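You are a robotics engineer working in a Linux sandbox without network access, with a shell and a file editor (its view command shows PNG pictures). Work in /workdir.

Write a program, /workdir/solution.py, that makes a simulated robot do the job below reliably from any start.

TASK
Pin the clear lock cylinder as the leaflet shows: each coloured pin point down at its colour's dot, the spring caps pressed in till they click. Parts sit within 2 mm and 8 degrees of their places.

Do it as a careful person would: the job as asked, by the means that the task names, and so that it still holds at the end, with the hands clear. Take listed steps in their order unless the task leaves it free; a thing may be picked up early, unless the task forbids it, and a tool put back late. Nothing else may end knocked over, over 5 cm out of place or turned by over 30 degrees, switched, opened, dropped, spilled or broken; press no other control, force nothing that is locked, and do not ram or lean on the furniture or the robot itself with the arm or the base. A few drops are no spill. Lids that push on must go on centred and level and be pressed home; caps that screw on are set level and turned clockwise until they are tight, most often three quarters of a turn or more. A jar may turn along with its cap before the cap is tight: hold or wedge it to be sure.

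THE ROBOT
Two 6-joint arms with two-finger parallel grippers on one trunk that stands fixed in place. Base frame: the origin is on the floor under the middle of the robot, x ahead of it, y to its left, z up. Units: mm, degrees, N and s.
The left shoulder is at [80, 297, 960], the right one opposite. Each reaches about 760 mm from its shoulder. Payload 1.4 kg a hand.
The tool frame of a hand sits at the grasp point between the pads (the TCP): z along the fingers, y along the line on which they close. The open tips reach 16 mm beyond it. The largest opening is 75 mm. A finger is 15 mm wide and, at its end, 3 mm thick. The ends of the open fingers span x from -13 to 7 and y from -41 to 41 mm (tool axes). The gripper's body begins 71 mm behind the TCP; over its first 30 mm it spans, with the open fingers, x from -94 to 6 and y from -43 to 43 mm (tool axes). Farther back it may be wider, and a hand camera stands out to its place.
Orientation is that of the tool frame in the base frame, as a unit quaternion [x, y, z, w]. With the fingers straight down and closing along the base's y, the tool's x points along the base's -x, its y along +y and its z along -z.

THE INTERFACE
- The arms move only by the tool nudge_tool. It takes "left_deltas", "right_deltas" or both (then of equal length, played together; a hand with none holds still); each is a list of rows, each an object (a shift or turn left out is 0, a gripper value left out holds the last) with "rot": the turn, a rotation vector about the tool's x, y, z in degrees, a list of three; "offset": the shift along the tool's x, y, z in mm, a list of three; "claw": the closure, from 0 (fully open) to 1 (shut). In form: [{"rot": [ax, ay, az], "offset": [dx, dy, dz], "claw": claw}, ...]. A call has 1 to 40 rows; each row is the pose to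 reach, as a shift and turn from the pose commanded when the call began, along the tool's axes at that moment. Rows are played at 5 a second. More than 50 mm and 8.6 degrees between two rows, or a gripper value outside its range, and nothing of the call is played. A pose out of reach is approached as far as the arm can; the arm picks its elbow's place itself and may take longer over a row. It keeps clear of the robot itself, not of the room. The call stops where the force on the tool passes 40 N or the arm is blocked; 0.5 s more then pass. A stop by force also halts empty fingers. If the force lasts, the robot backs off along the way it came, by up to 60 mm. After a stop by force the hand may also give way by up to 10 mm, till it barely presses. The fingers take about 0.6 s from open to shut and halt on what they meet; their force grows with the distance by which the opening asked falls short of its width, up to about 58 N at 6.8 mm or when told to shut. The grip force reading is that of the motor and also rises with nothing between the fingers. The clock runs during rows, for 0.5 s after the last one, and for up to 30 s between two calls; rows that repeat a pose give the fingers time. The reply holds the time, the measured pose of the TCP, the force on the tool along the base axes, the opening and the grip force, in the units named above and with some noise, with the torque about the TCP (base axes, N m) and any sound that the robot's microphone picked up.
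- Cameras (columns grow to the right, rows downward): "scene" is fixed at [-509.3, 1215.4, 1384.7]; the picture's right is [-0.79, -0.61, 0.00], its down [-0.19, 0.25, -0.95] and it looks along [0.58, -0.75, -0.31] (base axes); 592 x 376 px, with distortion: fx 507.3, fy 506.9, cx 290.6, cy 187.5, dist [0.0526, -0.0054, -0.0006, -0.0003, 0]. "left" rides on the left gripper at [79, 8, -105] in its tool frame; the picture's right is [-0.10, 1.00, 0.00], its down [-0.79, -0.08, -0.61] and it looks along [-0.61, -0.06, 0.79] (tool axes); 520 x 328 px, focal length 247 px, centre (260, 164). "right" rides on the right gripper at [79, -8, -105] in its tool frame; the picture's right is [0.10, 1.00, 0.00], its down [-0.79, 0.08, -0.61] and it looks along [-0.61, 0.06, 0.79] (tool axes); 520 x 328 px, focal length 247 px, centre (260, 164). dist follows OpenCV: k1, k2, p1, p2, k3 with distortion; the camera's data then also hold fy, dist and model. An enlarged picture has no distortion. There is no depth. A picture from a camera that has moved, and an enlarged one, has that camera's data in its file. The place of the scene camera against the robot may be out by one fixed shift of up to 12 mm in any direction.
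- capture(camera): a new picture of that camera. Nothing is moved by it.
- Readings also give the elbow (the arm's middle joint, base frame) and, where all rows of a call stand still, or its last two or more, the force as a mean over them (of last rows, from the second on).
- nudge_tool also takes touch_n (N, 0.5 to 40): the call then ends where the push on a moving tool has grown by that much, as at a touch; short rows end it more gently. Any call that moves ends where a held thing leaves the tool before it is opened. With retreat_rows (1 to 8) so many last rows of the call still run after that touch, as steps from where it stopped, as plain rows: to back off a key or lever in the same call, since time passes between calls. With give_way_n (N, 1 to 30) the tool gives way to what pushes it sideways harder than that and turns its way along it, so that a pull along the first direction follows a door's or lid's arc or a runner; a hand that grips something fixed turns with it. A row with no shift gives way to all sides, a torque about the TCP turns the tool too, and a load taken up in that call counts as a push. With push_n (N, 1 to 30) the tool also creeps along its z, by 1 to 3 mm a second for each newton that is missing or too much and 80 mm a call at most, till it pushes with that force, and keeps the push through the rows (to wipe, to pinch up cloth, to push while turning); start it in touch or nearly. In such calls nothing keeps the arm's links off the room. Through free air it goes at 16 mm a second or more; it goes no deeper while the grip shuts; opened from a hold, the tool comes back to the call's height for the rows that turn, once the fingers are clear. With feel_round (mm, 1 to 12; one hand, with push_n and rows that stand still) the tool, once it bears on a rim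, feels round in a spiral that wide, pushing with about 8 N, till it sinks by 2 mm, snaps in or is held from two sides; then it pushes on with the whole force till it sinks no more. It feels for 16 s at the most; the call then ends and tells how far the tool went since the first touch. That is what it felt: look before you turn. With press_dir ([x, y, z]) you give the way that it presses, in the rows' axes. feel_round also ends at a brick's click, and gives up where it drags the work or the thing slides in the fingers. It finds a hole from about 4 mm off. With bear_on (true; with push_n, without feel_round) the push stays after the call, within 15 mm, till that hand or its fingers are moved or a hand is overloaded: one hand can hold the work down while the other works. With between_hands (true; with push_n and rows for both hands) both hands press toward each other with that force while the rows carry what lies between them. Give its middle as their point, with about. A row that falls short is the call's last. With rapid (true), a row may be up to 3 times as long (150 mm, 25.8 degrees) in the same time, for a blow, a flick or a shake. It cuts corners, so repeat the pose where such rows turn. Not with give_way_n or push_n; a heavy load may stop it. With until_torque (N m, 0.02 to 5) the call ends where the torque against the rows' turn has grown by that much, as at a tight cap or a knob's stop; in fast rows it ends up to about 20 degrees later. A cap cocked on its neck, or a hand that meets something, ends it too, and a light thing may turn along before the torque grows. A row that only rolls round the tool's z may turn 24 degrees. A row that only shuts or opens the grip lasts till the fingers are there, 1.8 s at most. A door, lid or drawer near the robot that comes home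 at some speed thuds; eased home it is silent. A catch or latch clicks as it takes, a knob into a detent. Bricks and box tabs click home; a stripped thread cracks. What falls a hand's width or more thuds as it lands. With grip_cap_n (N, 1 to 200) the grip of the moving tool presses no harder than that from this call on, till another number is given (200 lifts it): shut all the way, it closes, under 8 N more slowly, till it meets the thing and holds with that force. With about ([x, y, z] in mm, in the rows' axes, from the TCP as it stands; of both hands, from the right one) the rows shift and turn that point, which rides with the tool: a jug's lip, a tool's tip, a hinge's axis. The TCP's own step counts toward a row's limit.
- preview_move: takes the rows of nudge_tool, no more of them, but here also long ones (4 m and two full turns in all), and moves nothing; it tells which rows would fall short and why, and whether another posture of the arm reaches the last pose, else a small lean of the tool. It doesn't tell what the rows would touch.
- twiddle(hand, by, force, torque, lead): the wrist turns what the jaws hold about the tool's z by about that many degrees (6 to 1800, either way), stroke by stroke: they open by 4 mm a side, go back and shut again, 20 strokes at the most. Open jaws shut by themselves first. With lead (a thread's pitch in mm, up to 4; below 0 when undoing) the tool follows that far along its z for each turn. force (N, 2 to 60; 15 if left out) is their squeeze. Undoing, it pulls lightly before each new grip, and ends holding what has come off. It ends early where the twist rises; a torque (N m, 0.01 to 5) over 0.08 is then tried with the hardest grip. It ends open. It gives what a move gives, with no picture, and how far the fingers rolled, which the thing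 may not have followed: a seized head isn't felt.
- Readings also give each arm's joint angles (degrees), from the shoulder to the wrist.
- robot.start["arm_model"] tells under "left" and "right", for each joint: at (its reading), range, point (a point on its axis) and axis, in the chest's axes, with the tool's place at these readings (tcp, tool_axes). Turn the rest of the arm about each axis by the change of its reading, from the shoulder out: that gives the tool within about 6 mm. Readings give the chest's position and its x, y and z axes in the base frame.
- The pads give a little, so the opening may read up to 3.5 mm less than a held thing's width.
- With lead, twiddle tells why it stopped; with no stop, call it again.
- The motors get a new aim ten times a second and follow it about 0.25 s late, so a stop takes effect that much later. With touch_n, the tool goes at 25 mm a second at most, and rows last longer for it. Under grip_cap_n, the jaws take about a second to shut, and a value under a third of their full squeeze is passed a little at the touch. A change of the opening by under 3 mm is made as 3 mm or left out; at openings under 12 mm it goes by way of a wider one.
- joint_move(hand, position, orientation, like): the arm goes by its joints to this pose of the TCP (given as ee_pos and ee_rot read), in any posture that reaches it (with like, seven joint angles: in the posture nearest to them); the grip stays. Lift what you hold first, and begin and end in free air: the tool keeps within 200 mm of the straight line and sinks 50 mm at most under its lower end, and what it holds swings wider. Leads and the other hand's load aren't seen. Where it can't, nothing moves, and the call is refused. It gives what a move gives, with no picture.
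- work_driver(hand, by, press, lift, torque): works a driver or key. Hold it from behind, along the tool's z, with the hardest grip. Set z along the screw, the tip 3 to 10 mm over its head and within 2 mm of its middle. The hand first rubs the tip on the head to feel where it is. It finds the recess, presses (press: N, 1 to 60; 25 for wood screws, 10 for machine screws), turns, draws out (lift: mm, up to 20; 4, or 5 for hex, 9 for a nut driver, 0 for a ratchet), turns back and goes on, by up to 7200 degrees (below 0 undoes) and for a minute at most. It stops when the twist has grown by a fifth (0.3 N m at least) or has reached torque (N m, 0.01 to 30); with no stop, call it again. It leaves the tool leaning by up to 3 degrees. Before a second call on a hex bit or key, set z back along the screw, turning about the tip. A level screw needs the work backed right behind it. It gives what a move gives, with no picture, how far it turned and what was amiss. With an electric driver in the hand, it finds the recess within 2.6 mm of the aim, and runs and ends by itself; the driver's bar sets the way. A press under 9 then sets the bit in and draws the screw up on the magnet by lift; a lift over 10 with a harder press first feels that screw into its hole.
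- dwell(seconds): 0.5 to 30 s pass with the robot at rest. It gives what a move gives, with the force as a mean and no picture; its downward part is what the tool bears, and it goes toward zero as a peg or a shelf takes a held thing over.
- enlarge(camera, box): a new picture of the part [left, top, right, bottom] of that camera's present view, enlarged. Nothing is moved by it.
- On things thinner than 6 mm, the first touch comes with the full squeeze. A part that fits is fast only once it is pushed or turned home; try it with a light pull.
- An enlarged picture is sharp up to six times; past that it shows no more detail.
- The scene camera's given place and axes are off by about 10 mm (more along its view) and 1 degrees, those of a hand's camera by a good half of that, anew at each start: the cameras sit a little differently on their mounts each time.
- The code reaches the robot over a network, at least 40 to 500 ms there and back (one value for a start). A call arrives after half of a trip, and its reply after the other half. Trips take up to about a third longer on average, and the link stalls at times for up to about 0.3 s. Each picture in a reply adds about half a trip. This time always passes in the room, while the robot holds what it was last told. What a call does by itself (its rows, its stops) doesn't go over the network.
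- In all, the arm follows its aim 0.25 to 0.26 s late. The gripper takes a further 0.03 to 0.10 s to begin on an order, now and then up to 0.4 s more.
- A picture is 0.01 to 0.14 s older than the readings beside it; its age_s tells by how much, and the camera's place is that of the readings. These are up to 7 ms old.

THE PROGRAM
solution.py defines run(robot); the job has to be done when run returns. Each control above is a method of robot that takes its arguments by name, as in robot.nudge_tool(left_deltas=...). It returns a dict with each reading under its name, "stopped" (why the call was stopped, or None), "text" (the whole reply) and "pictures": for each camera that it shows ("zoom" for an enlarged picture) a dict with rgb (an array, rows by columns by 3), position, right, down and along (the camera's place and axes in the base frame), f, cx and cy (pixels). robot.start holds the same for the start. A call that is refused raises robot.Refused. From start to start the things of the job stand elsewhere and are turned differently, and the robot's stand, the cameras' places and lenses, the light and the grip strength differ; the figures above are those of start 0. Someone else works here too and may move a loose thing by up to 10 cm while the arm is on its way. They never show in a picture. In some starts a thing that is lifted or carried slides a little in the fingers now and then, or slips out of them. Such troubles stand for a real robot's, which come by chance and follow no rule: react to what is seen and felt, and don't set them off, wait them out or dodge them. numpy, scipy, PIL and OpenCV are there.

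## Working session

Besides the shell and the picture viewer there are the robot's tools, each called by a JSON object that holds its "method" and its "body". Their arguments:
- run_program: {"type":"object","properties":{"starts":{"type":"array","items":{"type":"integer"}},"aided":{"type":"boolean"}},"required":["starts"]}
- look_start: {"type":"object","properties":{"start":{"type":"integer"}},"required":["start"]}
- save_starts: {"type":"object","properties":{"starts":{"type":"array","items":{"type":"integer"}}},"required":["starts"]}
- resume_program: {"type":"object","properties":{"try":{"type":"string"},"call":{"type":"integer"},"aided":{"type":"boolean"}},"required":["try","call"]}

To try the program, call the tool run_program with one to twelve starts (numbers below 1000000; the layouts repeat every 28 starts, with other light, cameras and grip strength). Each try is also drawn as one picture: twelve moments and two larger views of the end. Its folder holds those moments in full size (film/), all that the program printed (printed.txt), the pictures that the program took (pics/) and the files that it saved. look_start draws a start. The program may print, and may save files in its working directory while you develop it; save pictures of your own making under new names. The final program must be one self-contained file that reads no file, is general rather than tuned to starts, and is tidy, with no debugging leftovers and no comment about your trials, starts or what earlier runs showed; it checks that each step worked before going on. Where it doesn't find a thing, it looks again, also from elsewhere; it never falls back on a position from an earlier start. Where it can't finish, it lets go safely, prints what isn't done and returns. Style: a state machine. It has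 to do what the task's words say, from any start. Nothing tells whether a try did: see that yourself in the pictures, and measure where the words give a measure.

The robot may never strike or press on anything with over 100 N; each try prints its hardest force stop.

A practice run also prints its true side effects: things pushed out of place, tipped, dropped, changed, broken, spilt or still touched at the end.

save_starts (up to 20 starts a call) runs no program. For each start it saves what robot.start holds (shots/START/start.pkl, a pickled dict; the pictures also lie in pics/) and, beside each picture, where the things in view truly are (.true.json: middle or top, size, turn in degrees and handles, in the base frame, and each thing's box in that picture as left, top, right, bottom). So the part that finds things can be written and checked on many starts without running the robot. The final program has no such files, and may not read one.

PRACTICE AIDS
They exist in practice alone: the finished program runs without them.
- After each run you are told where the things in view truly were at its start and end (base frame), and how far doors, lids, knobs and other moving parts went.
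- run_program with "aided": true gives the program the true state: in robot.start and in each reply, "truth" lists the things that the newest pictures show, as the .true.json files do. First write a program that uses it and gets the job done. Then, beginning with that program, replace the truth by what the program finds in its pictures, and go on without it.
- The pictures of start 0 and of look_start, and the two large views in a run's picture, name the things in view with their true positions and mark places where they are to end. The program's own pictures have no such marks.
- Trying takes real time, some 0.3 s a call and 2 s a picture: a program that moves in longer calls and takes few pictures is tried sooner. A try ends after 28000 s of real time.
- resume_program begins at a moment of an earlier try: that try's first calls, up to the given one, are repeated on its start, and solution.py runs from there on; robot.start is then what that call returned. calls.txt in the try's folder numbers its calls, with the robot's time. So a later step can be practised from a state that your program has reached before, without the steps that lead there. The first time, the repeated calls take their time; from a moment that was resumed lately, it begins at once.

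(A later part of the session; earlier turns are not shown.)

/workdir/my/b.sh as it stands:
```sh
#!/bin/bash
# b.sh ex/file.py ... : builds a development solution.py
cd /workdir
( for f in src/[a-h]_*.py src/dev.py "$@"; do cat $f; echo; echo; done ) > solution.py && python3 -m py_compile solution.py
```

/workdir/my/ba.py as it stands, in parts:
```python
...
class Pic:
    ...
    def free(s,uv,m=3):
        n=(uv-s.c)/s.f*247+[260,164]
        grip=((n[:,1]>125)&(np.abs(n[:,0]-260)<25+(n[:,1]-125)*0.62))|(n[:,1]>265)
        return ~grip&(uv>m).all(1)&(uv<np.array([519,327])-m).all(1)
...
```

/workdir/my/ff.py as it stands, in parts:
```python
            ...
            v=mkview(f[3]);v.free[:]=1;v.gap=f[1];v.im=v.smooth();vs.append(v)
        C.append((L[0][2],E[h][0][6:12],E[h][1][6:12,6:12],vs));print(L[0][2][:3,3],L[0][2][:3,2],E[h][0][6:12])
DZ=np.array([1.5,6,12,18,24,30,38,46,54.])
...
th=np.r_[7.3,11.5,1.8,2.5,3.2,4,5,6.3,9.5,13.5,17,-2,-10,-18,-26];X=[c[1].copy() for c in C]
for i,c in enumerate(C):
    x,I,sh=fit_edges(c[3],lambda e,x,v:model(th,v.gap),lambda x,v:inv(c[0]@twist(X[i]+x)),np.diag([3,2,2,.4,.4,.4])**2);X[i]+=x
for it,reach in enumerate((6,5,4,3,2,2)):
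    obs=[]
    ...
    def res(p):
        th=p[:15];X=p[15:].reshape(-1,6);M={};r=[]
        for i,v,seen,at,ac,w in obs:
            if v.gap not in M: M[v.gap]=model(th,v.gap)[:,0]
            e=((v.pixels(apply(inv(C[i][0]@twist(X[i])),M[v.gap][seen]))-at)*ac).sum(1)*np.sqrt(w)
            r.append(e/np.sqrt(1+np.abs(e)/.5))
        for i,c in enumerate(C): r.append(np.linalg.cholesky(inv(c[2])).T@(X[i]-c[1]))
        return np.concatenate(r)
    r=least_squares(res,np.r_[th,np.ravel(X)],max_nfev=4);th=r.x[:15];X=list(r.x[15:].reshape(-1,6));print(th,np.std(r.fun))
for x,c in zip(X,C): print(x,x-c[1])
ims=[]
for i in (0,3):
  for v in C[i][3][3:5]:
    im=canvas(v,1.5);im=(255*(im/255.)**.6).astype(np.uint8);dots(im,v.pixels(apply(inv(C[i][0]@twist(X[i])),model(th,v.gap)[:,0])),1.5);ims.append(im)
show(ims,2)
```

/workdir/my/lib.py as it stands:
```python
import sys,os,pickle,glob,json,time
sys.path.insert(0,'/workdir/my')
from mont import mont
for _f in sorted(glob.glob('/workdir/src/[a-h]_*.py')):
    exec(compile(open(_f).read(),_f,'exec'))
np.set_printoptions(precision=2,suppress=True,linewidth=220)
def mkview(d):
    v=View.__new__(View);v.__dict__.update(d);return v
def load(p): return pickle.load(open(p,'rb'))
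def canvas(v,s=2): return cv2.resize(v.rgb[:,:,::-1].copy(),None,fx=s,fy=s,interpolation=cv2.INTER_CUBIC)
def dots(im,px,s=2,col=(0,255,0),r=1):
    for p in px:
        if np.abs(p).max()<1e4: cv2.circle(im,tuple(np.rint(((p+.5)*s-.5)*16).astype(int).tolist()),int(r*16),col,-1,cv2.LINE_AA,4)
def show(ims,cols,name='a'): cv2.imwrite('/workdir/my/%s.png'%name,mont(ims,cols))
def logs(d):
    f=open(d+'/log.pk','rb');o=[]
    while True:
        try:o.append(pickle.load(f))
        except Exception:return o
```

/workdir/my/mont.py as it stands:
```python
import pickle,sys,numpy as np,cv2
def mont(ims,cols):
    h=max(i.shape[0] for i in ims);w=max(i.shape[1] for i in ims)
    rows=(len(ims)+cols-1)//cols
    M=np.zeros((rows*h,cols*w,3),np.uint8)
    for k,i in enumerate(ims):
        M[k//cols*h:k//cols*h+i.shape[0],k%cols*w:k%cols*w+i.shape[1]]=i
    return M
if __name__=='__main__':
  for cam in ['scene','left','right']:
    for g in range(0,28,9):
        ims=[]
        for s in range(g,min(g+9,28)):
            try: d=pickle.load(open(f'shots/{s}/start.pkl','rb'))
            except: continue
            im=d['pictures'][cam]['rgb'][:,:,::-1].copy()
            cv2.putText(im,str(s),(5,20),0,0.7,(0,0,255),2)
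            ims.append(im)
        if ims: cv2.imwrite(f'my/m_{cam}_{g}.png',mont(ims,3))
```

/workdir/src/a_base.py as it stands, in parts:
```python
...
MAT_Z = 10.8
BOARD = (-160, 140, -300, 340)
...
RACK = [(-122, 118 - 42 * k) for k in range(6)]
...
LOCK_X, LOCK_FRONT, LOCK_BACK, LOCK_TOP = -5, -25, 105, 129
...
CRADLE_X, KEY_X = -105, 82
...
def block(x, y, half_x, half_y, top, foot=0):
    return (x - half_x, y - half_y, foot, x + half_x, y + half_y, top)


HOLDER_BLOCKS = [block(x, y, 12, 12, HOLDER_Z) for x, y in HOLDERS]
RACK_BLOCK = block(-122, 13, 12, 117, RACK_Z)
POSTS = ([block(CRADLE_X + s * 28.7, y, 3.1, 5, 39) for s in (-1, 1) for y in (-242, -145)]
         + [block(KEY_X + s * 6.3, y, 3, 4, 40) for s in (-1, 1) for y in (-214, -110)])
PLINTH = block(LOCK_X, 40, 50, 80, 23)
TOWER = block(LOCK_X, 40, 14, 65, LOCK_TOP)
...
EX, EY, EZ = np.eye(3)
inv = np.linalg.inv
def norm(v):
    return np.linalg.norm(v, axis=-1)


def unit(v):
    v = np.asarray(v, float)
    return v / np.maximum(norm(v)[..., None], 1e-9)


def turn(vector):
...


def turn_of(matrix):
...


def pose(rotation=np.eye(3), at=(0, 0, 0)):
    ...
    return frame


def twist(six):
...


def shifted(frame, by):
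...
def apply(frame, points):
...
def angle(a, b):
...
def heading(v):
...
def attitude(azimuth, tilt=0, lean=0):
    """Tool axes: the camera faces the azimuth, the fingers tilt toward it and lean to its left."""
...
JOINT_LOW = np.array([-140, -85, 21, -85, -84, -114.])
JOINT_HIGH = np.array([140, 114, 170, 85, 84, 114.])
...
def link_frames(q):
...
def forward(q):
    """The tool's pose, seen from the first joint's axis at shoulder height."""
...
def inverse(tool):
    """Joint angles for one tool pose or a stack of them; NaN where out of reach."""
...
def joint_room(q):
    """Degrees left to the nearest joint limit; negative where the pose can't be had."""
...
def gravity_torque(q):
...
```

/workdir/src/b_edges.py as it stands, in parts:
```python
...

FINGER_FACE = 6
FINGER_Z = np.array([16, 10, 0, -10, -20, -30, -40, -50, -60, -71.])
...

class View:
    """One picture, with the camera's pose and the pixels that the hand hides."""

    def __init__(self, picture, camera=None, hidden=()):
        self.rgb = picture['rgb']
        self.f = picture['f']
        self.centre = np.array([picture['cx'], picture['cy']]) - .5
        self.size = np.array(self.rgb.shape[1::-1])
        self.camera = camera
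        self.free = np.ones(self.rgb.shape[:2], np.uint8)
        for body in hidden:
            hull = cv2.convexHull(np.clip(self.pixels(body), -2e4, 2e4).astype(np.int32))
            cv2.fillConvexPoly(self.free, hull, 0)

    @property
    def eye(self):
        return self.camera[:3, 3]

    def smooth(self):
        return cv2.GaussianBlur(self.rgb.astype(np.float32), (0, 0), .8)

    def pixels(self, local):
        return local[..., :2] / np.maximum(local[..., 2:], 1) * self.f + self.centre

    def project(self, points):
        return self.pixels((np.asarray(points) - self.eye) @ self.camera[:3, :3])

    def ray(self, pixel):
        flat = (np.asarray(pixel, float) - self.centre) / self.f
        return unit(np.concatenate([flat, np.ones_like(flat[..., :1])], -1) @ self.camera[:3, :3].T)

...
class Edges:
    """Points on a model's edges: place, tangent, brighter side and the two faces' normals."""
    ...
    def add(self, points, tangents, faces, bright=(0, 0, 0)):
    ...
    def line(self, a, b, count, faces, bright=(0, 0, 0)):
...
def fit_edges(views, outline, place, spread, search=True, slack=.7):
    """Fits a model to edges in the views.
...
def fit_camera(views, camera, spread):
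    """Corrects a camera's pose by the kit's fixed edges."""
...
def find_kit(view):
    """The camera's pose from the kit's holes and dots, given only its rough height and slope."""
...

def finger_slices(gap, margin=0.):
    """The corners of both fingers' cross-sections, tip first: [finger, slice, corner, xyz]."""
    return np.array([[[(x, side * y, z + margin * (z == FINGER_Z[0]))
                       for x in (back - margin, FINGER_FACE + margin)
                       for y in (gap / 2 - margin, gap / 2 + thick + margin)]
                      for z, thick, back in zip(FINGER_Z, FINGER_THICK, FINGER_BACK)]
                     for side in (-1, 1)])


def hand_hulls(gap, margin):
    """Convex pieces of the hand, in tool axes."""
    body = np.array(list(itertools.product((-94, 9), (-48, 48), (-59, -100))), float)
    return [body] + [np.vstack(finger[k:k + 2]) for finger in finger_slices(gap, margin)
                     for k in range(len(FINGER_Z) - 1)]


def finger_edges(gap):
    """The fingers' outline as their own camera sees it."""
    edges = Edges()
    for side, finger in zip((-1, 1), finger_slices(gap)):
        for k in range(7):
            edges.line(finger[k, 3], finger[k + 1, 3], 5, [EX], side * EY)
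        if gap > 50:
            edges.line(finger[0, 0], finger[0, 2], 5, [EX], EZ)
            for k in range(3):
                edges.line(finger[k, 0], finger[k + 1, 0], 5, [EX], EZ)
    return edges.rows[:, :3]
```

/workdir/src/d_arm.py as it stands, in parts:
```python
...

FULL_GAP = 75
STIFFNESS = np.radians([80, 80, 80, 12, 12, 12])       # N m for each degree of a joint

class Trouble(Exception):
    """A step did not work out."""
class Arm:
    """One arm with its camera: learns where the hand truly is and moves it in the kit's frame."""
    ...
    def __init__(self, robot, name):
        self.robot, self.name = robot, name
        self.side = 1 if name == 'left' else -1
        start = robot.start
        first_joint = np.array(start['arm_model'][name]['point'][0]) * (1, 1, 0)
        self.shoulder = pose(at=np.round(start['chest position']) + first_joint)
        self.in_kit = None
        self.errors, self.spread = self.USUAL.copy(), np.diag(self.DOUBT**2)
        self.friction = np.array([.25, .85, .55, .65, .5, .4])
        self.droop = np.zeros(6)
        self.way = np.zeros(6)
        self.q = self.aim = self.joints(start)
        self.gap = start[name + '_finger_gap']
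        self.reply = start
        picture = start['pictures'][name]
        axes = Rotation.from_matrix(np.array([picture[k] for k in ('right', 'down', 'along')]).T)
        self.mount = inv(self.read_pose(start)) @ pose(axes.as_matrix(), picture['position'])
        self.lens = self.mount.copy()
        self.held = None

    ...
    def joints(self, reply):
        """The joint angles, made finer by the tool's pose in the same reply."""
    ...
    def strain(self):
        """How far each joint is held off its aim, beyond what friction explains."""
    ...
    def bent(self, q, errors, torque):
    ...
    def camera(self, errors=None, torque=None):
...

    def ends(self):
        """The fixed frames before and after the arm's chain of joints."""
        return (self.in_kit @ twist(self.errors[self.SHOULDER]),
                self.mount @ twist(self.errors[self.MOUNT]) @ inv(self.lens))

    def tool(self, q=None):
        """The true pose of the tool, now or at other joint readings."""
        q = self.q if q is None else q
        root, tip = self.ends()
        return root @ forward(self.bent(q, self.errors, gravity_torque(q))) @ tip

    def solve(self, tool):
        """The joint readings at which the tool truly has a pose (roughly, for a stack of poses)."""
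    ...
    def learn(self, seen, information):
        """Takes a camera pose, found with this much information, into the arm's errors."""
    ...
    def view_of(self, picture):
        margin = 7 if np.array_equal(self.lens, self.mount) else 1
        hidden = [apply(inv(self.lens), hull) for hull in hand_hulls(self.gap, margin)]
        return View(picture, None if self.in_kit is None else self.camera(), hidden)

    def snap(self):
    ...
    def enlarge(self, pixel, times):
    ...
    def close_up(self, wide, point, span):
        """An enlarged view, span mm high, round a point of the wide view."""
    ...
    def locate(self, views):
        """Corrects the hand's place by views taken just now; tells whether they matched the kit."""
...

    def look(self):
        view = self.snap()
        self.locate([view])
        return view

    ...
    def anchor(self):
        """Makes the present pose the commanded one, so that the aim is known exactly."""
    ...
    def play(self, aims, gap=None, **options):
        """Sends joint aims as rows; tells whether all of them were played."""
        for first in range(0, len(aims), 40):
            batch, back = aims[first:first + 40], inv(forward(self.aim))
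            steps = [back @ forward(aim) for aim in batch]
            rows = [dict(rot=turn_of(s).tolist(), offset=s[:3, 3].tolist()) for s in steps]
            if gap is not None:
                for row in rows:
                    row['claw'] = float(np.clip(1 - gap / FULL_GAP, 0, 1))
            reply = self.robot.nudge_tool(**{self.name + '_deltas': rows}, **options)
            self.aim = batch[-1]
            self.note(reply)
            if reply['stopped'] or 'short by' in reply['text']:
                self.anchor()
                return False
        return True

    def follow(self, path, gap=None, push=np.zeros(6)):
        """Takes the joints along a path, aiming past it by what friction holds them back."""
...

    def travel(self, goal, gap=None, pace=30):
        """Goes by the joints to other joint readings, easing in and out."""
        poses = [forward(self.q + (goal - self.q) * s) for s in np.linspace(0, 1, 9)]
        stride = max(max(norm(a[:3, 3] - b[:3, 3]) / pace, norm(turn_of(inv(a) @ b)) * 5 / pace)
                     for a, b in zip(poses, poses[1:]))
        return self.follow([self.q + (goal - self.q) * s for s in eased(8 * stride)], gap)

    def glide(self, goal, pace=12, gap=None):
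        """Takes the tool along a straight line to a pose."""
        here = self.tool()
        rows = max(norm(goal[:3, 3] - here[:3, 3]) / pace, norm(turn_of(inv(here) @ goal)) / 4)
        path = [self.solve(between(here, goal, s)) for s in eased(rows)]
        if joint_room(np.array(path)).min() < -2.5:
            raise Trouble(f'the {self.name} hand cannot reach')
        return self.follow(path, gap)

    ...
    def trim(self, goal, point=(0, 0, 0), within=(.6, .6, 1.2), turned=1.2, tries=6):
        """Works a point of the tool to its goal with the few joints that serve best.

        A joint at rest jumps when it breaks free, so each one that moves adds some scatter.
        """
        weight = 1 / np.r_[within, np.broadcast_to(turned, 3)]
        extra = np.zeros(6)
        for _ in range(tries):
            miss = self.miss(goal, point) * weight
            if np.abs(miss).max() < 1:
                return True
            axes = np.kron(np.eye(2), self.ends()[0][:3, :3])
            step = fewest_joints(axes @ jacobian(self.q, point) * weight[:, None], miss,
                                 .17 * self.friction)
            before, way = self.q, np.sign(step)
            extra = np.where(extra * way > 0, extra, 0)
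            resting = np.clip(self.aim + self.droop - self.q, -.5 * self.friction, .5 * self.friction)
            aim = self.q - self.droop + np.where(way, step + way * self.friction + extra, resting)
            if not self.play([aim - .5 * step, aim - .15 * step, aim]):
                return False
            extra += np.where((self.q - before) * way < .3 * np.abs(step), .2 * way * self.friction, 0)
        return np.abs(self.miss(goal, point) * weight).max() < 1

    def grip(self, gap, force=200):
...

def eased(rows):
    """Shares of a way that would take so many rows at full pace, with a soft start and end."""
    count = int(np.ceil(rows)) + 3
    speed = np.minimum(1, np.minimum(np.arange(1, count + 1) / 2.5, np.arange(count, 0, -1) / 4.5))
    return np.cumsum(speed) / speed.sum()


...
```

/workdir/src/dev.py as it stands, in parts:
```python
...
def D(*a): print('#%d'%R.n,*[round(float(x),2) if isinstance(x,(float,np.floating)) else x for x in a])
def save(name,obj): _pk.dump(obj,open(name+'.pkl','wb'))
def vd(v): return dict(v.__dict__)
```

View /workdir/my/a.png

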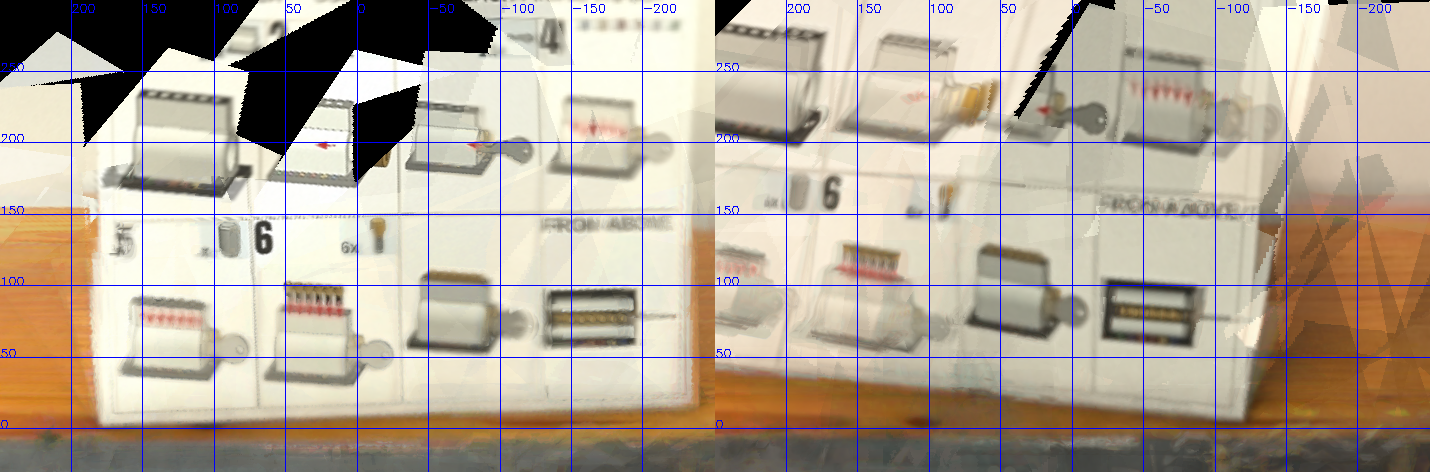

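```bash
cd /workdir && python3 - <<'EOF'
import re
p='src/b_edges.py';s=open(p).read()
a=s.index('FINGER_FACE = 6');b=s.index('class View')
s=s[:a]+'\n'+s[b:]
a=s.index('def finger_slices');s=s[:a].rstrip()+'\n'
open(p,'w').write(s)
EOF
cat > src/c_room.py <<'EOF'
# ---------------------------------------------------------------- the hand and the room round it

FULL_GAP = 75
FINGER_FACE = 7.5
FINGER_Z = np.array([-60, -50, -40, -15.6, 12])
FINGER_THICK = np.array([24, 20.8, 16.6, 6.35, 1.35])
FINGER_BACK = np.array([-94, -68, -50, -26, -3.])
FINGER_TIP = FINGER_Z[-1]


def hand_hulls(gap, margin):
    """Convex pieces of the hand, in tool axes."""
    hulls = [np.array(list(itertools.product((-94, 10), (-50, 50), (-58, -100))), float)]
    for side in (-1, 1):
        slices = [[(x, side * y, z + margin * (z == FINGER_TIP))
                   for x in (back - margin, FINGER_FACE + margin)
                   for y in (gap / 2 - margin, gap / 2 + thick + margin)]
                  for z, thick, back in zip(FINGER_Z, FINGER_THICK, FINGER_BACK)]
        hulls += [np.array(a + b) for a, b in zip(slices, slices[1:])]
    return hulls


def finger_edges(gap):
    """The fingers' outline as their own camera sees it."""
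    edges = Edges()
    for side in (-1, 1):
        def at(z, share=1.):
            return FINGER_FACE, side * (gap / 2 + share * np.interp(z, FINGER_Z, FINGER_THICK)), z
        edges.line(at(-40), at(-17), 14, [EX])
        edges.line(at(-14), at(10), 20, [EX])
        edges.line(at(FINGER_TIP, .1), at(FINGER_TIP, .7), 6, [EX])
    return edges.rows[:, :3]


def hand_balls(gap):
    """Balls (x, y, z, radius) that fill the fingers, the gripper's body and the camera."""
    balls = []
    for z in (11.5, 8, 4, 0, -5, -11, -18, -26, -36, -48):
        radius = max(1.5, np.interp(z, FINGER_Z, FINGER_THICK) / 2)
        front, back = FINGER_FACE - radius, np.interp(z, FINGER_Z, FINGER_BACK) + radius
        for x in np.linspace(front, back, 2 + int((front - back) / (3 + radius))):
            balls += [(x, side * (gap / 2 + radius), z, radius) for side in (-1, 1)]
    balls += [(x, y, -70, 14) for x in (-2, -29, -56, -83) for y in (-44, -15, 15, 44)]
    balls += [(-44, 0, z, 42) for z in (-105, -140, -175)]
    balls += [(x, 0, -118, 14) for x in (10, 35, 60)] + [(87, y, -115, 20) for y in (-6, 6)]
    return np.array(balls)


def link_balls(root, q):
    """Balls that fill an arm's links, from the elbow to the wrist."""
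    elbow, fore, _, wrist = (root @ link_frames(q))[2:, :3, 3]
    points = np.vstack([np.linspace(elbow, fore, 6), (fore + wrist) / 2])
    return np.c_[points, np.full(len(points), 48)]


def carried(frames, balls):
    """Balls given in a frame, or in each of a stack of frames, as the kit sees them."""
    points = balls[:, :3] @ np.swapaxes(frames[..., :3, :3], -1, -2) + frames[..., None, :3, 3]
    return np.concatenate([points, np.broadcast_to(balls[:, 3:], points[..., :1].shape)], -1)


FIXTURES = np.array([*HOLDER_BLOCKS, RACK_BLOCK, *POSTS, PLINTH, TOWER,
                     block(LOCK_X, 40, 34, 65, 76), block(LOCK_X, 40, 26, 65, 88),
                     block(CRADLE_X, -242, 30, 5, 17), block(CRADLE_X, -145, 30, 5, 17),
                     (BOARD[0], BOARD[2], 0, BOARD[1], BOARD[3], MAT_Z)], float)
LEAFLET_FOOT, LEAFLET_FACE = np.array([152, 0, 0]), unit([-.9, 0, .43])


def clearance(balls, rods=(), boxes=FIXTURES, far=30):
    """The least distance of each set of balls from bench, leaflet, boxes and rods.

    A rod is (middle, axis, half length, radius). Distances beyond far are not told apart.
    """
    points, radii = balls[..., :3].astype(np.float32), balls[..., 3]
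    room = np.minimum(points[..., 2], (points - LEAFLET_FOOT) @ LEAFLET_FACE)
    low = (points - radii[..., None]).reshape(-1, 3).min(0) - far
    high = (points + radii[..., None]).reshape(-1, 3).max(0) + far
    for box in np.asarray(boxes, np.float32):
        if (box[:3] < high).all() and (box[3:] > low).all():
            beyond = np.maximum(box[:3] - points, points - box[3:])
            room = np.minimum(room, norm(np.maximum(beyond, 0)))
    for middle, axis, half, radius in rods:
        if (middle - half - radius < high).all() and (middle + half + radius > low).all():
            way = points - middle
            along = way @ axis
            across = np.sqrt(np.maximum((way**2).sum(-1) - along**2, 0))
            room = np.minimum(room, np.hypot(np.maximum(np.abs(along) - half, 0),
                                             np.maximum(across - radius, 0)))
    return np.minimum((room - radii).min(-1), far)
EOF
python3 - <<'EOF'
p='/workdir/src/d_arm.py';s=open(p).read()
s=s.replace("FULL_GAP = 75\n","")
s=s.replace("        self.lens = self.mount.copy()\n","        self.knows_fingers = False\n")
s=s.replace('''    def ends(self):
        """The fixed frames before and after the arm's chain of joints."""
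        return (self.in_kit @ twist(self.errors[self.SHOULDER]),
                self.mount @ twist(self.errors[self.MOUNT]) @ inv(self.lens))
''','''    @property
    def root(self):
        return self.in_kit @ twist(self.errors[self.SHOULDER])

    @property
    def lens(self):
        """The camera's pose in the tool's frame."""
        return self.mount @ twist(self.errors[self.MOUNT])
''')
s=s.replace('''        root, tip = self.ends()
        return root @ forward(self.bent(q, self.errors, gravity_torque(q))) @ tip
''','''        return self.root @ forward(self.bent(q, self.errors, gravity_torque(q)))
''')
s=s.replace('''        root, tip = self.ends()
        q = inverse(inv(root) @ tool @ inv(tip))
''','''        q = inverse(inv(self.root) @ tool)
''')
s=s.replace("self.ends()[0][:3, :3]","self.root[:3, :3]")
s=s.replace("margin = 7 if np.array_equal(self.lens, self.mount) else 1","margin = 1 if self.knows_fingers else 8")
s=s.replace('''    def look(self):
''','''    def learn_fingers(self):
        """Finds how the camera sits on the hand from the fingers' outline, open and shut."""
        views = []
        for gap in (FULL_GAP, 0):
            self.grip(gap)
            views.append(self.enlarge((260, 185), 2.2))
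            views[-1].free[:], views[-1].gap = 1, self.gap
        spread = self.spread[self.MOUNT, self.MOUNT]
        x, information, self.match = fit_edges(
            views, lambda eye, x, view: finger_edges(view.gap),
            lambda x, view: inv(self.mount @ twist(self.errors[self.MOUNT] + x)), spread)
        if self.match > .5:
            noise = inv(information + 1e-6 * np.eye(6)) + np.diag([.3, .1, .3, .02, .02, .02])**2
            gain = self.spread[:, self.MOUNT] @ inv(spread + noise)
            self.errors = self.errors + self.spread[:, self.MOUNT] @ inv(spread) @ x
            self.spread = self.spread - gain @ self.spread[self.MOUNT]
            self.knows_fingers = True

    def look(self):
''')
s=s.replace('''        """Sends joint aims as rows; tells whether all of them were played."""
''','''        """Sends joint aims as rows; tells whether all of them were played."""
        aims = [row for a, b in zip([self.aim, *aims], aims)
                for row in np.linspace(a, b, 2 + int(stride(forward(a), forward(b)) / 45))[1:]]
''')
s=s.replace('''        stride = max(max(norm(a[:3, 3] - b[:3, 3]) / pace, norm(turn_of(inv(a) @ b)) * 5 / pace)
                     for a, b in zip(poses, poses[1:]))
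        return self.follow([self.q + (goal - self.q) * s for s in eased(8 * stride)], gap)
''','''        rows = 8 * max(map(stride, poses, poses[1:])) / pace
        return self.follow([self.q + (goal - self.q) * s for s in eased(rows)], gap)
''')
s=s.replace('''def eased(rows):''','''def stride(a, b):
    """The size of a step between two poses in mm, a degree counting as six."""
    return max(norm(a[:3, 3] - b[:3, 3]), 6 * norm(turn_of(inv(a) @ b)))


def eased(rows):''')
open(p,'w').write(s.rstrip()+'\n')
EOF
cat > my/t.py <<'EOF'
exec(open('/workdir/my/lib.py').read())
for s in (12,14,17,21):
    F=load(f'runs/011_start{s}/F.pkl');E=load(f'runs/011_start{s}/E.pkl')
    for h,hand in enumerate(('left','right')):
        L=[f for f in F if f[0]==hand];vs=[]
        for f in L:
            v=mkview(f[3]);v.free[:]=1;v.gap=f[1];vs.append(v)
        o=[]
        for sub in (vs,vs[0:2],vs[3:5]):
            x,I,sh=fit_edges(sub,lambda e,x,v:finger_edges(v.gap),lambda x,v:inv(L[0][2]@twist(x)),np.diag([5,5,6,.6,.6,.6])**2)
            o+=[apply(inv(L[0][2]@twist(x)),(0,0,10)),round(sh,2)]
        print(*o,apply(inv(L[0][2]@twist(E[h][0][6:12])),(0,0,10)))
EOF
python3 my/t.py
```

```text
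[  3.86  -9.99 133.76] 0.44 [  3.87  -9.4  135.91] 0.8 [  3.8   -9.36 135.7 ] 0.82 [  3.59  -8.65 137.55]
[ -6.38  -8.3  138.09] 0.7 [ -6.74  -7.98 138.13] 0.94 [ -6.71  -8.24 138.88] 0.89 [ -6.05  -8.24 139.57]
[ -2.41  -9.44 133.44] 0.47 [ -2.47  -8.82 137.14] 0.89 [ -2.45  -8.82 136.98] 0.79 [ -2.84  -8.57 137.92]
[ -5.33  -5.55 135.9 ] 0.61 [ -5.29  -5.52 135.55] 0.93 [ -5.39  -5.62 136.32] 0.72 [ -4.48  -5.39 136.48]
[  0.63  -8.01 124.99] 0.49 [  0.09  -8.33 127.22] 0.77 [  0.06  -8.34 127.35] 0.85 [ -0.01  -9.04 128.59]
[ -2.05 -10.88 148.69] 0.65 [ -2.3  -10.28 148.29] 0.91 [ -2.2  -10.48 149.85] 0.85 [ -1.59  -9.47 149.06]
[  5.79  -4.13 135.61] 0.25 [ -1.51 -12.7  141.97] 0.17 [  6.04  -4.74 141.59] 0.33 [  6.39  -2.9  142.4 ]
[  2.32  -6.83 142.2 ] 0.63 [  2.2   -7.04 142.5 ] 0.89 [  2.2  -7.1 142.5] 0.82 [  2.6   -6.37 143.31]
```

```bash
cd /workdir && cat > my/t.py <<'EOF'
exec(open('/workdir/my/lib.py').read())
ims=[]
for s in (12,21):
    F=load(f'runs/011_start{s}/F.pkl');E=load(f'runs/011_start{s}/E.pkl')
    for h,hand in enumerate(('left',)):
        L=[f for f in F if f[0]==hand];vs=[]
        for f in L:
            v=mkview(f[3]);v.free[:]=1;v.gap=f[1];vs.append(v)
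        print([v.gap for v in vs])
        x,I,sh=fit_edges(vs[:2],lambda e,x,v:finger_edges(v.gap),lambda x,v:inv(L[0][2]@twist(x)),np.diag([5,5,6,.6,.6,.6])**2)
        for v in vs[:3]:
            im=canvas(v,1);im=(255*(im/255.)**.6).astype(np.uint8);dots(im,v.pixels(apply(inv(L[0][2]@twist(x)),finger_edges(v.gap)[::2,0])),1,r=.6);ims.append(im)
show(ims,3)
EOF
python3 my/t.py
```

```text
[0.0, 74.9, 29.9, 0.0, 74.9, 29.4]
[0.0, 74.4, 30.0, 0.0, 74.7, 30.0]
```

View /workdir/my/a.png

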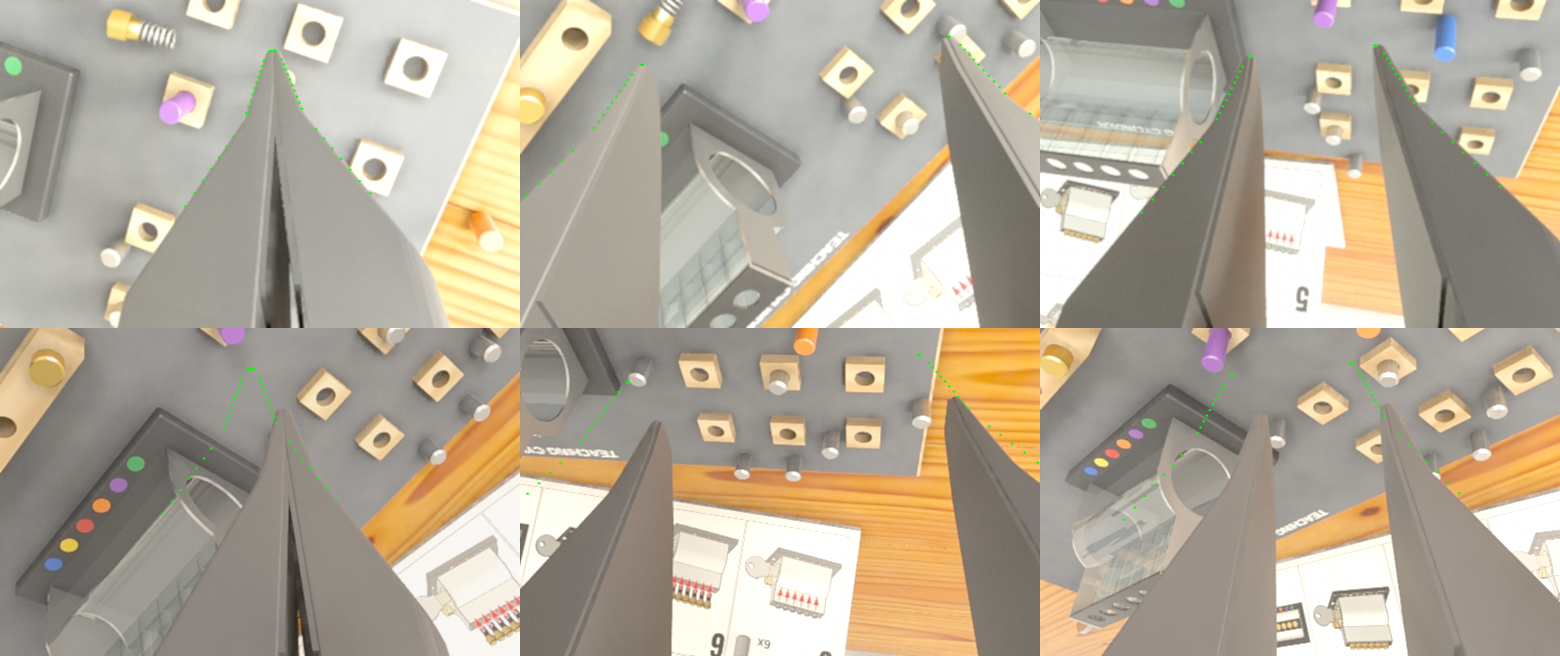

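```bash
cd /workdir && cat > my/t.py <<'EOF'
exec(open('/workdir/my/lib.py').read())
C=[]
for s in (12,14,17,21):
    F=load(f'runs/011_start{s}/F.pkl');E=load(f'runs/011_start{s}/E.pkl')
    for h,hand in enumerate(('left','right')):
        L=[f for f in F if f[0]==hand];vs=[]
        for f in L:
            v=mkview(f[3]);v.free[:]=1;v.gap=f[1];vs.append(v)
        C.append((L[0][2],E[h][0][6:12],E[h][1][6:12,6:12],vs))
for g0,dt in ((0,0),(0,-.3),(0,.3),(0,-.6)):
  A=[]
  for m,e,S,vs in C:
    o=[]
    for sub in (vs,[vs[i] for i in (1,2,4,5)],[vs[i] for i in (0,1,3,4)]):
        x,I,sh=fit_edges(sub,lambda e,x,v:finger_edges((v.gap or g0)+dt),lambda x,v:inv(m@twist(e+x)),S+np.diag([1,1,1,.1,.1,.1])**2)
        o+=[*(apply(inv(m@twist(e+x)),(0,0,10))-apply(inv(m@twist(e)),(0,0,10))),sh]
    A.append(o)
  if dt==0: print(np.array(A))
  print(g0,dt,np.mean(A,0))
EOF
python3 my/t.py
```

```text
[[ 0.25 -0.83 -1.75  0.54 -0.02 -2.5   0.82  0.4   0.26 -0.78 -1.84  0.75]
 [-0.36 -0.27 -1.18  0.68 -0.42 -1.44  1.63  0.67 -0.53 -0.11 -1.14  0.73]
 [ 0.13 -0.65 -2.36  0.54 -0.19 -2.26  2.6   0.45  0.37 -0.52 -0.6   0.75]
 [-0.76 -0.28 -0.66  0.55 -0.61 -1.64  2.28  0.68 -0.87 -0.22 -0.6   0.79]
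 [ 0.22 -0.56  0.78  0.6  -0.3  -1.27  2.08  0.63  0.14  0.17 -0.67  0.7 ]
 [-0.61 -1.17 -0.44  0.56 -0.51 -2.52  2.55  0.67 -0.78 -1.01 -0.46  0.85]
 [ 0.01 -1.19  0.58  0.4  -0.25 -1.19  0.57  0.59  0.4   0.55 -3.14  0.65]
 [-0.37 -0.75 -0.86  0.58 -0.42 -2.36  2.25  0.57 -0.42 -0.76 -0.81  0.83]]
0 0 [-0.19 -0.71 -0.73  0.56 -0.34 -1.9   1.85  0.58 -0.18 -0.34 -1.16  0.75]
0 -0.3 [-0.17 -0.97 -0.82  0.53 -0.26 -2.02  1.74  0.57 -0.2  -0.71 -0.85  0.71]
0 0.3 [-0.09 -0.19 -1.19  0.6  -0.25 -1.68  1.83  0.59 -0.16 -0.17 -1.12  0.79]
0 -0.6 [-0.15 -1.36 -0.29  0.53 -0.47 -1.74  1.4   0.55 -0.22 -0.94 -0.79  0.7 ]
```

```bash
cd /workdir && python3 - <<'EOF'
s=open('my/ff.py').read()
a=s.index('DZ=');b=s.index('for i,c in enumerate(C):\n    x,I')
s=s[:a]+'''ZZ=[9,1,-7,-15,-19,-30,-40]
def model(th,gap):
    X0,Z0,sl,Xt,g0=th[:5];t=th[5:12];e=Edges()
    if gap==0: gap=g0
    for s in (-1,1):
        P=[(X0+sl*ZZ[k]/50,s*(gap/2+t[k]),ZZ[k]) for k in range(7)]
        for k in (0,1,2,4,5): e.line(P[k],P[k+1],6,[EX])
        e.line((Xt,s*(gap/2+.3),Z0),(Xt,s*(gap/2+.9),Z0),6,[EX])
    return e.rows[:,:3]
th=np.r_[8,11.7,0,8,0,1.9,3.3,4.7,6.2,7.8,12.4,16.6,0,0,0];X=[c[1].copy() for c in C]
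'''+s[b:]
s=s.replace(";print(L[0][2][:3,3],L[0][2][:3,2],E[h][0][6:12])","").replace("(6,5,4,3,2,2)","(4,3,3,2,2)").replace("max_nfev=4","max_nfev=8")
s=s.replace("        return np.concatenate(r)","        r.append(th[12:]);return np.concatenate(r)")
a=s.index('ims=[]')
s=s[:a]+'''ims=[]
for i in (0,3):
  for v in C[i][3][3:6]:
    im=canvas(v,6);im=(255*(im/255.)**.6).astype(np.uint8);px=v.pixels(apply(inv(C[i][0]@twist(X[i])),model(th,v.gap)[:,0]));dots(im,px,6)
    for k in (33,69):
        c=(px[k]*6).astype(int);ims.append(im[c[1]-40:c[1]+300,c[0]-120:c[0]+120])
show(ims,6)
'''
open('my/ff.py','w').write(s)
EOF
python3 my/ff.py
```

```text
[ 6.71 12.24 -0.36  7.59 -1.85  3.33  4.73  6.16  7.61  9.6  14.16 18.34 -0.   -0.   -0.  ] 0.387184235847279
[ 6.29 13.14 -0.36  7.03 -2.19  3.65  5.09  6.47  7.99 10.03 14.62 18.78  0.   -0.   -0.  ] 0.3668236997506782
[ 6.24 12.99 -0.32  7.06 -2.24  3.69  5.15  6.51  8.12 10.13 14.71 18.87  0.   -0.   -0.  ] 0.3727358996150039
[ 6.22 12.93 -0.27  7.11 -2.27  3.69  5.17  6.53  8.18 10.18 14.76 18.93 -0.   -0.    0.  ] 0.35557966712677225
[ 6.21 13.05 -0.26  7.06 -2.29  3.71  5.19  6.54  8.21 10.21 14.79 18.95  0.   -0.   -0.  ] 0.35500711494444925
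[-2.09  0.71  2.58 -0.42 -0.38  0.32] [-0.5   0.64  0.46 -0.01  0.11 -0.15]
[ 6.88  1.2   1.29  0.16 -0.28 -0.29] [ 0.98 -0.39  0.57  0.03 -0.15  0.13]
[ 0.98 -0.81  1.08 -0.46  0.59 -0.32] [-1.    0.06 -0.17  0.    0.37 -0.48]
[ 6.6  -2.    3.51  0.06 -0.25  0.19] [ 1.94 -0.21 -0.07 -0.   -0.54  0.65]
[ 0.09  0.17 11.58 -0.47  0.22  0.21] [-0.06 -0.77  0.5   0.04  0.    0.01]
[ 1.01  3.93 -9.89  0.3  -0.05  0.01] [ 0.91  0.71 -0.66  0.03 -0.11  0.18]
[-6.94 -6.52 -1.91 -0.28  0.31  0.02] [-0.5  -0.8   1.32  0.    0.15 -0.26]
[-2.91 -1.46 -3.34 -0.61  0.53 -0.15] [-0.68  0.21 -0.13 -0.01  0.34 -0.48]
```

View /workdir/my/a.png

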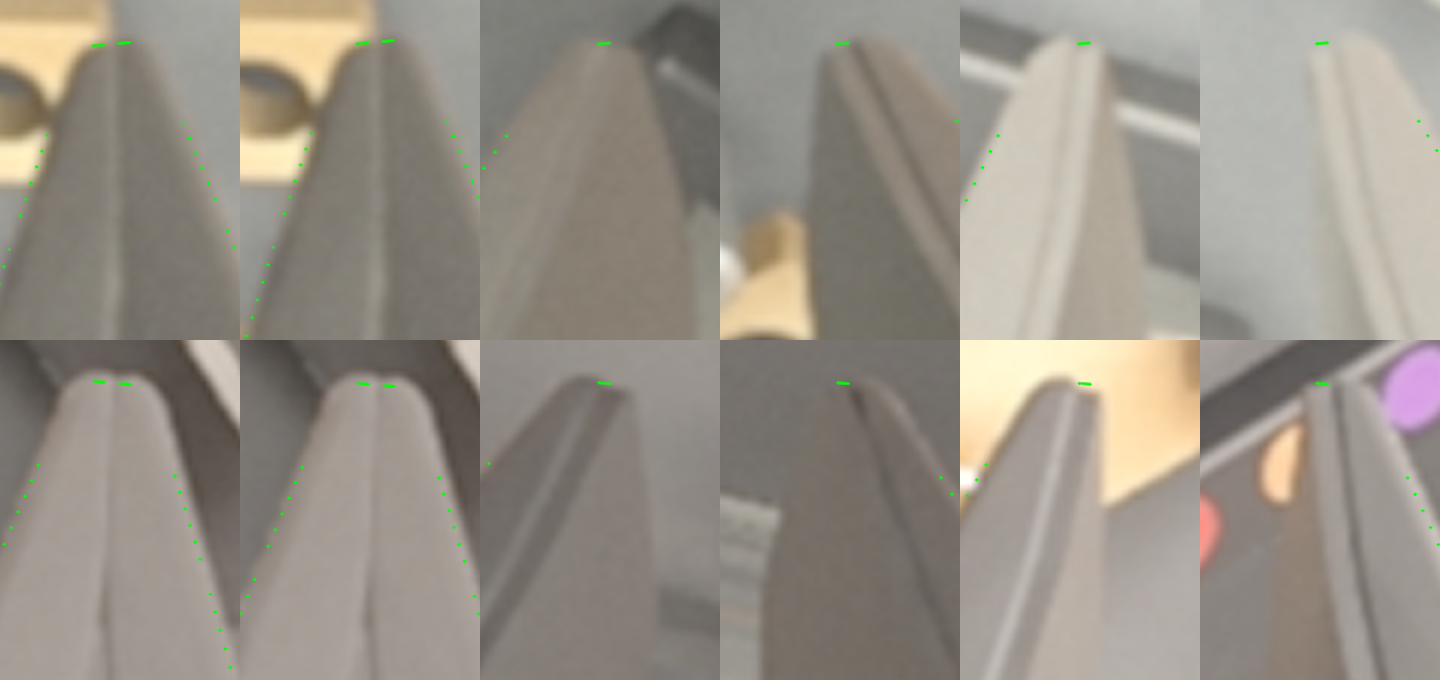

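```bash
cd /workdir && python3 - <<'EOF'
p='/workdir/src/c_room.py';s=open(p).read()
a=s.index('FINGER_FACE');b=s.index('def hand_hulls')
s=s[:a]+'''FINGER_FACE = 6.3
FINGER_Z = np.array([-60, -50, -40, -13.7, 15.5])
FINGER_THICK = np.array([25, 23, 18.95, 8, 2.55])
FINGER_BACK = np.array([-94, -70, -52, -26, -3.])
FINGER_TIP = FINGER_Z[-1]


'''+s[b:]
s=s.replace('''        edges.line(at(-40), at(-17), 14, [EX])
        edges.line(at(-14), at(10), 20, [EX])
        edges.line(at(FINGER_TIP, .1), at(FINGER_TIP, .7), 6, [EX])
''','''        edges.line(at(-40), at(-16), 14, [EX])
        edges.line(at(-12), at(13), 20, [EX])
        edges.line(at(14.5, .2), at(14.5, .7), 6, [EX])
''')
s=s.replace("for y in (gap / 2 - margin, gap / 2 + thick + margin)]","for y in (gap / 2 - margin, gap / 2 + thick + margin)]")
s=s.replace("(11.5, 8, 4, 0, -5, -11, -18, -26, -36, -48)","(14.5, 11, 7, 2, -4, -11, -18, -26, -36, -48)")
open(p,'w').write(s)
p='/workdir/src/d_arm.py';s=open(p).read()
s=s.replace("for gap in (FULL_GAP, 0):","for gap in (FULL_GAP, 20):")
a=s.index('    def travel');b=s.index('    def glide')
s=s[:a]+'''    def travel(self, *stations, gap=None, pace=30):
        """Goes by the joints through other joint readings, easing in and out."""
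        corners = np.vstack([np.linspace(a, b, 7)[:-1] for a, b in zip([self.q, *stations], stations)]
                            + [stations[-1]])
        poses = [forward(q) for q in corners]
        gone = np.cumsum([0, *map(stride, poses, poses[1:])])
        marks = gone[-1] * eased(gone[-1] / pace)
        return self.follow(np.array([np.interp(marks, gone, joint) for joint in corners.T]).T, gap)

    def route(self, goal, room):
        """Stations on a free way to other joint readings; room(q) is the clearance along a path."""
        ends = min(room(self.q[None])[0], 14), min(room(goal[None])[0], 14)
        best, widest = [goal], -np.inf
        for lift, lower, home in [(0, 0, 0), (40, 0, 0), (0, 40, 0), (40, 40, 0), (100, 40, 0),
                                  (40, 100, 0), (160, 0, 0), (0, 160, 0), (160, 50, 0),
                                  (50, 160, 0), (160, 160, 0), (160, 160, 1)]:
            stations = [*self.risen(self.q, lift), *[self.home] * home,
                        *self.risen(goal, lower)[::-1], goal]
            path = np.vstack([np.linspace(a, b, 3 + int(np.abs(a - b).max() / 2))
                              for a, b in zip([self.q, *stations], stations)])
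            tips = np.array([forward(q)[:3, 3] for q in path])
            wanted = np.minimum(14, np.minimum(ends[0] - 1.5 + .1 * norm(tips - tips[0]),
                                               ends[1] - 1.5 + .1 * norm(tips - tips[-1])))
            spare = (room(path) - wanted).min()
            if spare > widest:
                best, widest = stations, spare
            if spare >= 0:
                break
        if widest < -8:
            raise Trouble(f'no free way for the {self.name} hand')
        return best

    def risen(self, q, height):
        """Joint readings on the way up from others, drawing in where the arm is too short."""
        stations, tool = [], forward(q)
        for _ in range(0, height, 20):
            tool = shifted(tool, 20 * EZ)
            for _ in range(12):
                if joint_room(inverse(tool)) > 0:
                    q = inverse(tool)
                    break
                tool = shifted(tool, -4 * unit(tool[:3, 3] * (1, 1, 0)))
            else:
                q = np.clip(q - (0, 2.5, 0, 0, 0, 0), JOINT_LOW, JOINT_HIGH)
                tool = forward(q)
            stations.append(q)
        return stations

    def balls(self):
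        """The whole arm as it stands, for the other arm to keep clear of."""
        return np.vstack([carried(self.tool(), hand_balls(self.gap)[-41:]),
                          carried(self.tool(), np.array([[-10, 0, -12, 22 + self.gap / 3]])),
                          link_balls(self.root, self.q)])

'''+s[b:]
s=s.replace("        self.in_kit = None\n","        self.in_kit = None\n        self.home = np.array([45 * self.side, 0, 100, 70, 0, 0.])\n")
open(p,'w').write(s)
EOF
cat > ex/cal.py <<'EOF'
def calib(robot,N=7):
    arms=[Arm(robot,'left'),Arm(robot,'right')]
    for a in arms: a.anchor();a.travel(a.home,gap=0)
    V=[];TR={}
    for a in arms:
        for az in ((-25,-40,-10) if a.side>0 else (heading(-arms[0].in_kit[:3,3]+(-90,620,0))-15,35,20)):
            a.travel(np.array([az,22,88,76,0,0.]))
            v=a.snap();v.camera=shifted(a.shoulder@forward(a.q)@a.mount,(0,0,-740))
            c=find_kit(v);D('kit',c is not None)
            if c is not None: break
        a.in_kit=shifted(a.shoulder,c[:3,3]-v.camera[:3,3]-(0,0,740))
        x,I,sh=fit_camera([v],c,np.diag([1,1,1,.2,.2,.2])**2);a.learn(c@twist(x),I);D(sh,a.in_kit[:3,3])
        rng=np.random.default_rng(0);n=0
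        while n<N:
            aim=np.array([rng.uniform(-120,0),rng.uniform(100,260) if a.side>0 else rng.uniform(-120,60),11])
            Rr=attitude(rng.uniform(-100,100),rng.uniform(-25,25),rng.normal()*12);d=Rr@[-0.45,0,0.89];c=Rr@[79,0,-105]
            q=a.solve(pose(Rr,aim+d*(rng.uniform(175,210)+c[2]-11)/d[2]-c))
            if joint_room(q)<2 or q[2]>135 or abs(q[4])>40 or np.abs(q-a.q).max()>25+20*n: continue
            n+=1;a.travel(q);b=a.tool();v=a.look();D(a.name,'match',a.match,'corr',(inv(b)@a.tool())[:3,3]);V.append(vd(v))
            for t in robot.truth or []: TR[t['name'],tuple(t['centre'])]=t
        e=a.errors[6:12];a.learn_fingers();D('fingers',a.match,a.errors[6:12]-e);a.look()
        a.travel(a.home,gap=0)
    return arms,list(TR.values())
def kit_truth(T):
    k=[t for t in T if 'giant' in t['name']][0]
    o=np.array([k['centre'][0]-82,k['centre'][1]+181,740])
    return o,[dict(t,at=np.array(t['centre'])-o) for t in T]
def truth_rods(T):
    rods=[]
    for t in T:
        if 'core' in t['name']: rods.append((t['at'],turn([0,0,t['yaw']])@EX,73,29))
        elif 'giant' in t['name']: rods+=[(t['at'],EY,100,10),(t['at']-73*EY,EX,3,27)]
        elif t['tilt']<10: rods.append((t['at'],EZ,t['size'][2]/2,t['size'][0]/2))
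        else: rods.append((t['at'],EZ,9,max(t['size'])/2))
    return rods+[(np.array([x,y,40]),EZ,9,8) for x,y in RACK]
def roomf(a,other,rods,gap,extra=None):
    rods=rods+[(b[:3],EZ,.8*b[3],b[3]+10) for b in other.balls()]
    hb=hand_balls(gap) if extra is None else np.vstack([hand_balls(gap),extra])
    return lambda path:clearance(np.array([np.vstack([carried(a.tool(q),hb),link_balls(a.root,q)]) for q in path]),rods)
def go(a,other,rods,T,gap=None):
    q=a.solve(T)
    if joint_room(q)<0: raise Trouble('reach %s'%q)
    a.travel(*a.route(q,roomf(a,other,rods,a.gap if gap is None else gap)),gap=gap)
def view_pose(a,rods,P,d,dist,gap=0):
    """tool pose whose camera sees P along about d"""
    rng=np.random.default_rng(0);C=[];d=unit(d)
    for i in range(6000):
        Rr=attitude(rng.uniform(-170,170),rng.uniform(-30,85),rng.normal()*25)
        w=Rr@a.lens[:3,:3]@unit([rng.uniform(-.7,.7),rng.uniform(-.5,-.22),1]);r=dist*rng.uniform(.9,1.5)
        if w@d>.7: C.append((angle(w,d)+r/dist*20,pose(Rr,P-w*r-Rr@a.lens[:3,3])))
    C.sort(key=lambda c:c[0]);T=np.array([c[1] for c in C]);q=a.solve(T);T=T[(joint_room(q)>4)&(np.abs(q[:,4])<65)][:300]
    T=T[clearance(carried(T,hand_balls(gap)),rods)>16]
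    return T[0] if len(T) else None
EOF
cat > ex/e1.py <<'EOF'
@dev
def run(robot):
    arms,T=calib(robot);o,T=kit_truth(T);rods=truth_rods(T);L,Rt=arms;Z=[]
    def shoot(a,name,P,d,dist,spans):
        G=view_pose(a,rods,np.array(P,float),d,dist)
        if G is None: D('no view',name);return
        go(a,L if a is Rt else Rt,rods,G,0);v=a.look();D(name,a.match,unit(P-v.eye),norm(P-v.eye));Z.append((name,vd(v)))
        for p,s in spans: Z.append((name,vd(a.close_up(v,np.add(P,p),s))))
    O=(0,0,0)
    for t in T:
        if t['tilt']>30:
            w=turn([0,0,t['yaw']])
            for d in ((.1,0,-1),w@(0,1,-1),w@(1,0,-1)): shoot(L,t['name'],t['at'],d,190,[(O,45)])
    shoot(L,'top',(-5,40,129),(.1,0,-1),170,[((0,27,0),40),((0,-27,0),40)])
    shoot(L,'side',(-5,40,90),(1,0,-.3),220,[(O,120),((0,30,25),50)])
    shoot(L,'back',(-5,105,65),(.3,-1,-.5),220,[(O,110)])
    L.travel(*L.route(L.home,roomf(L,Rt,rods,0)))
    c=[t for t in T if 'core' in t['name']][0];ax=turn([0,0,c['yaw']])@EX;sd=np.cross(ax,EZ);sd*=np.sign(sd[0])
    for d in ((.1,0,-1),sd-.6*EZ): shoot(Rt,'core',c['at'],d,230,[(O,150),(55*ax,70),(-55*ax,70)])
    shoot(Rt,'head',c['at']+70*ax,-ax-.4*EZ,200,[(O,80)])
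    shoot(Rt,'tail',c['at']-70*ax,ax-.4*EZ,200,[(O,80)])
    for d in ((1,0,-.4),(.1,0,-1)): shoot(Rt,'key',(82,-181,40),d,230,[(O,150),((0,-60,0),65),((0,70,0),50),(O,50)])
    shoot(Rt,'front',(-5,-25,65),(0,1,-.4),220,[(O,130),((0,0,-6),70)])
    shoot(Rt,'front',(-5,-25,65),(1,1,-.6),220,[(O,130)])
    save('Z',Z)
    a=Rt
    for tilt in (0,25,45):
        C=np.array([pose(attitude(az,tilt),(x,y,MAT_Z+30)) for az in (0,20,40,60) for x in range(-140,40,10) for y in range(-200,-60,10)])
        C=C[joint_room(a.solve(C))>4]
        if not len(C): continue
        G=C[np.argmax(clearance(carried(shifted(C,(0,0,-15)),hand_balls(0)),rods,FIXTURES[:-1],22)+.01*C[:,1,3])]
        go(a,L,rods,G,0);a.look()
        for dz in (22,30):
            a.glide(shifted(G,(0,0,-dz)),3);v=a.snap();ok=a.locate([v]);t=a.tool()
            D('touch',tilt,dz,ok,a.match,t[:3,3],'depth',t[2,3]-MAT_Z,t[2,:3],a.strain(),a.reply['right_ft_force'])
        a.glide(G)
EOF
my/b.sh ex/cal.py ex/e1.py
```

```text
(no output)
```

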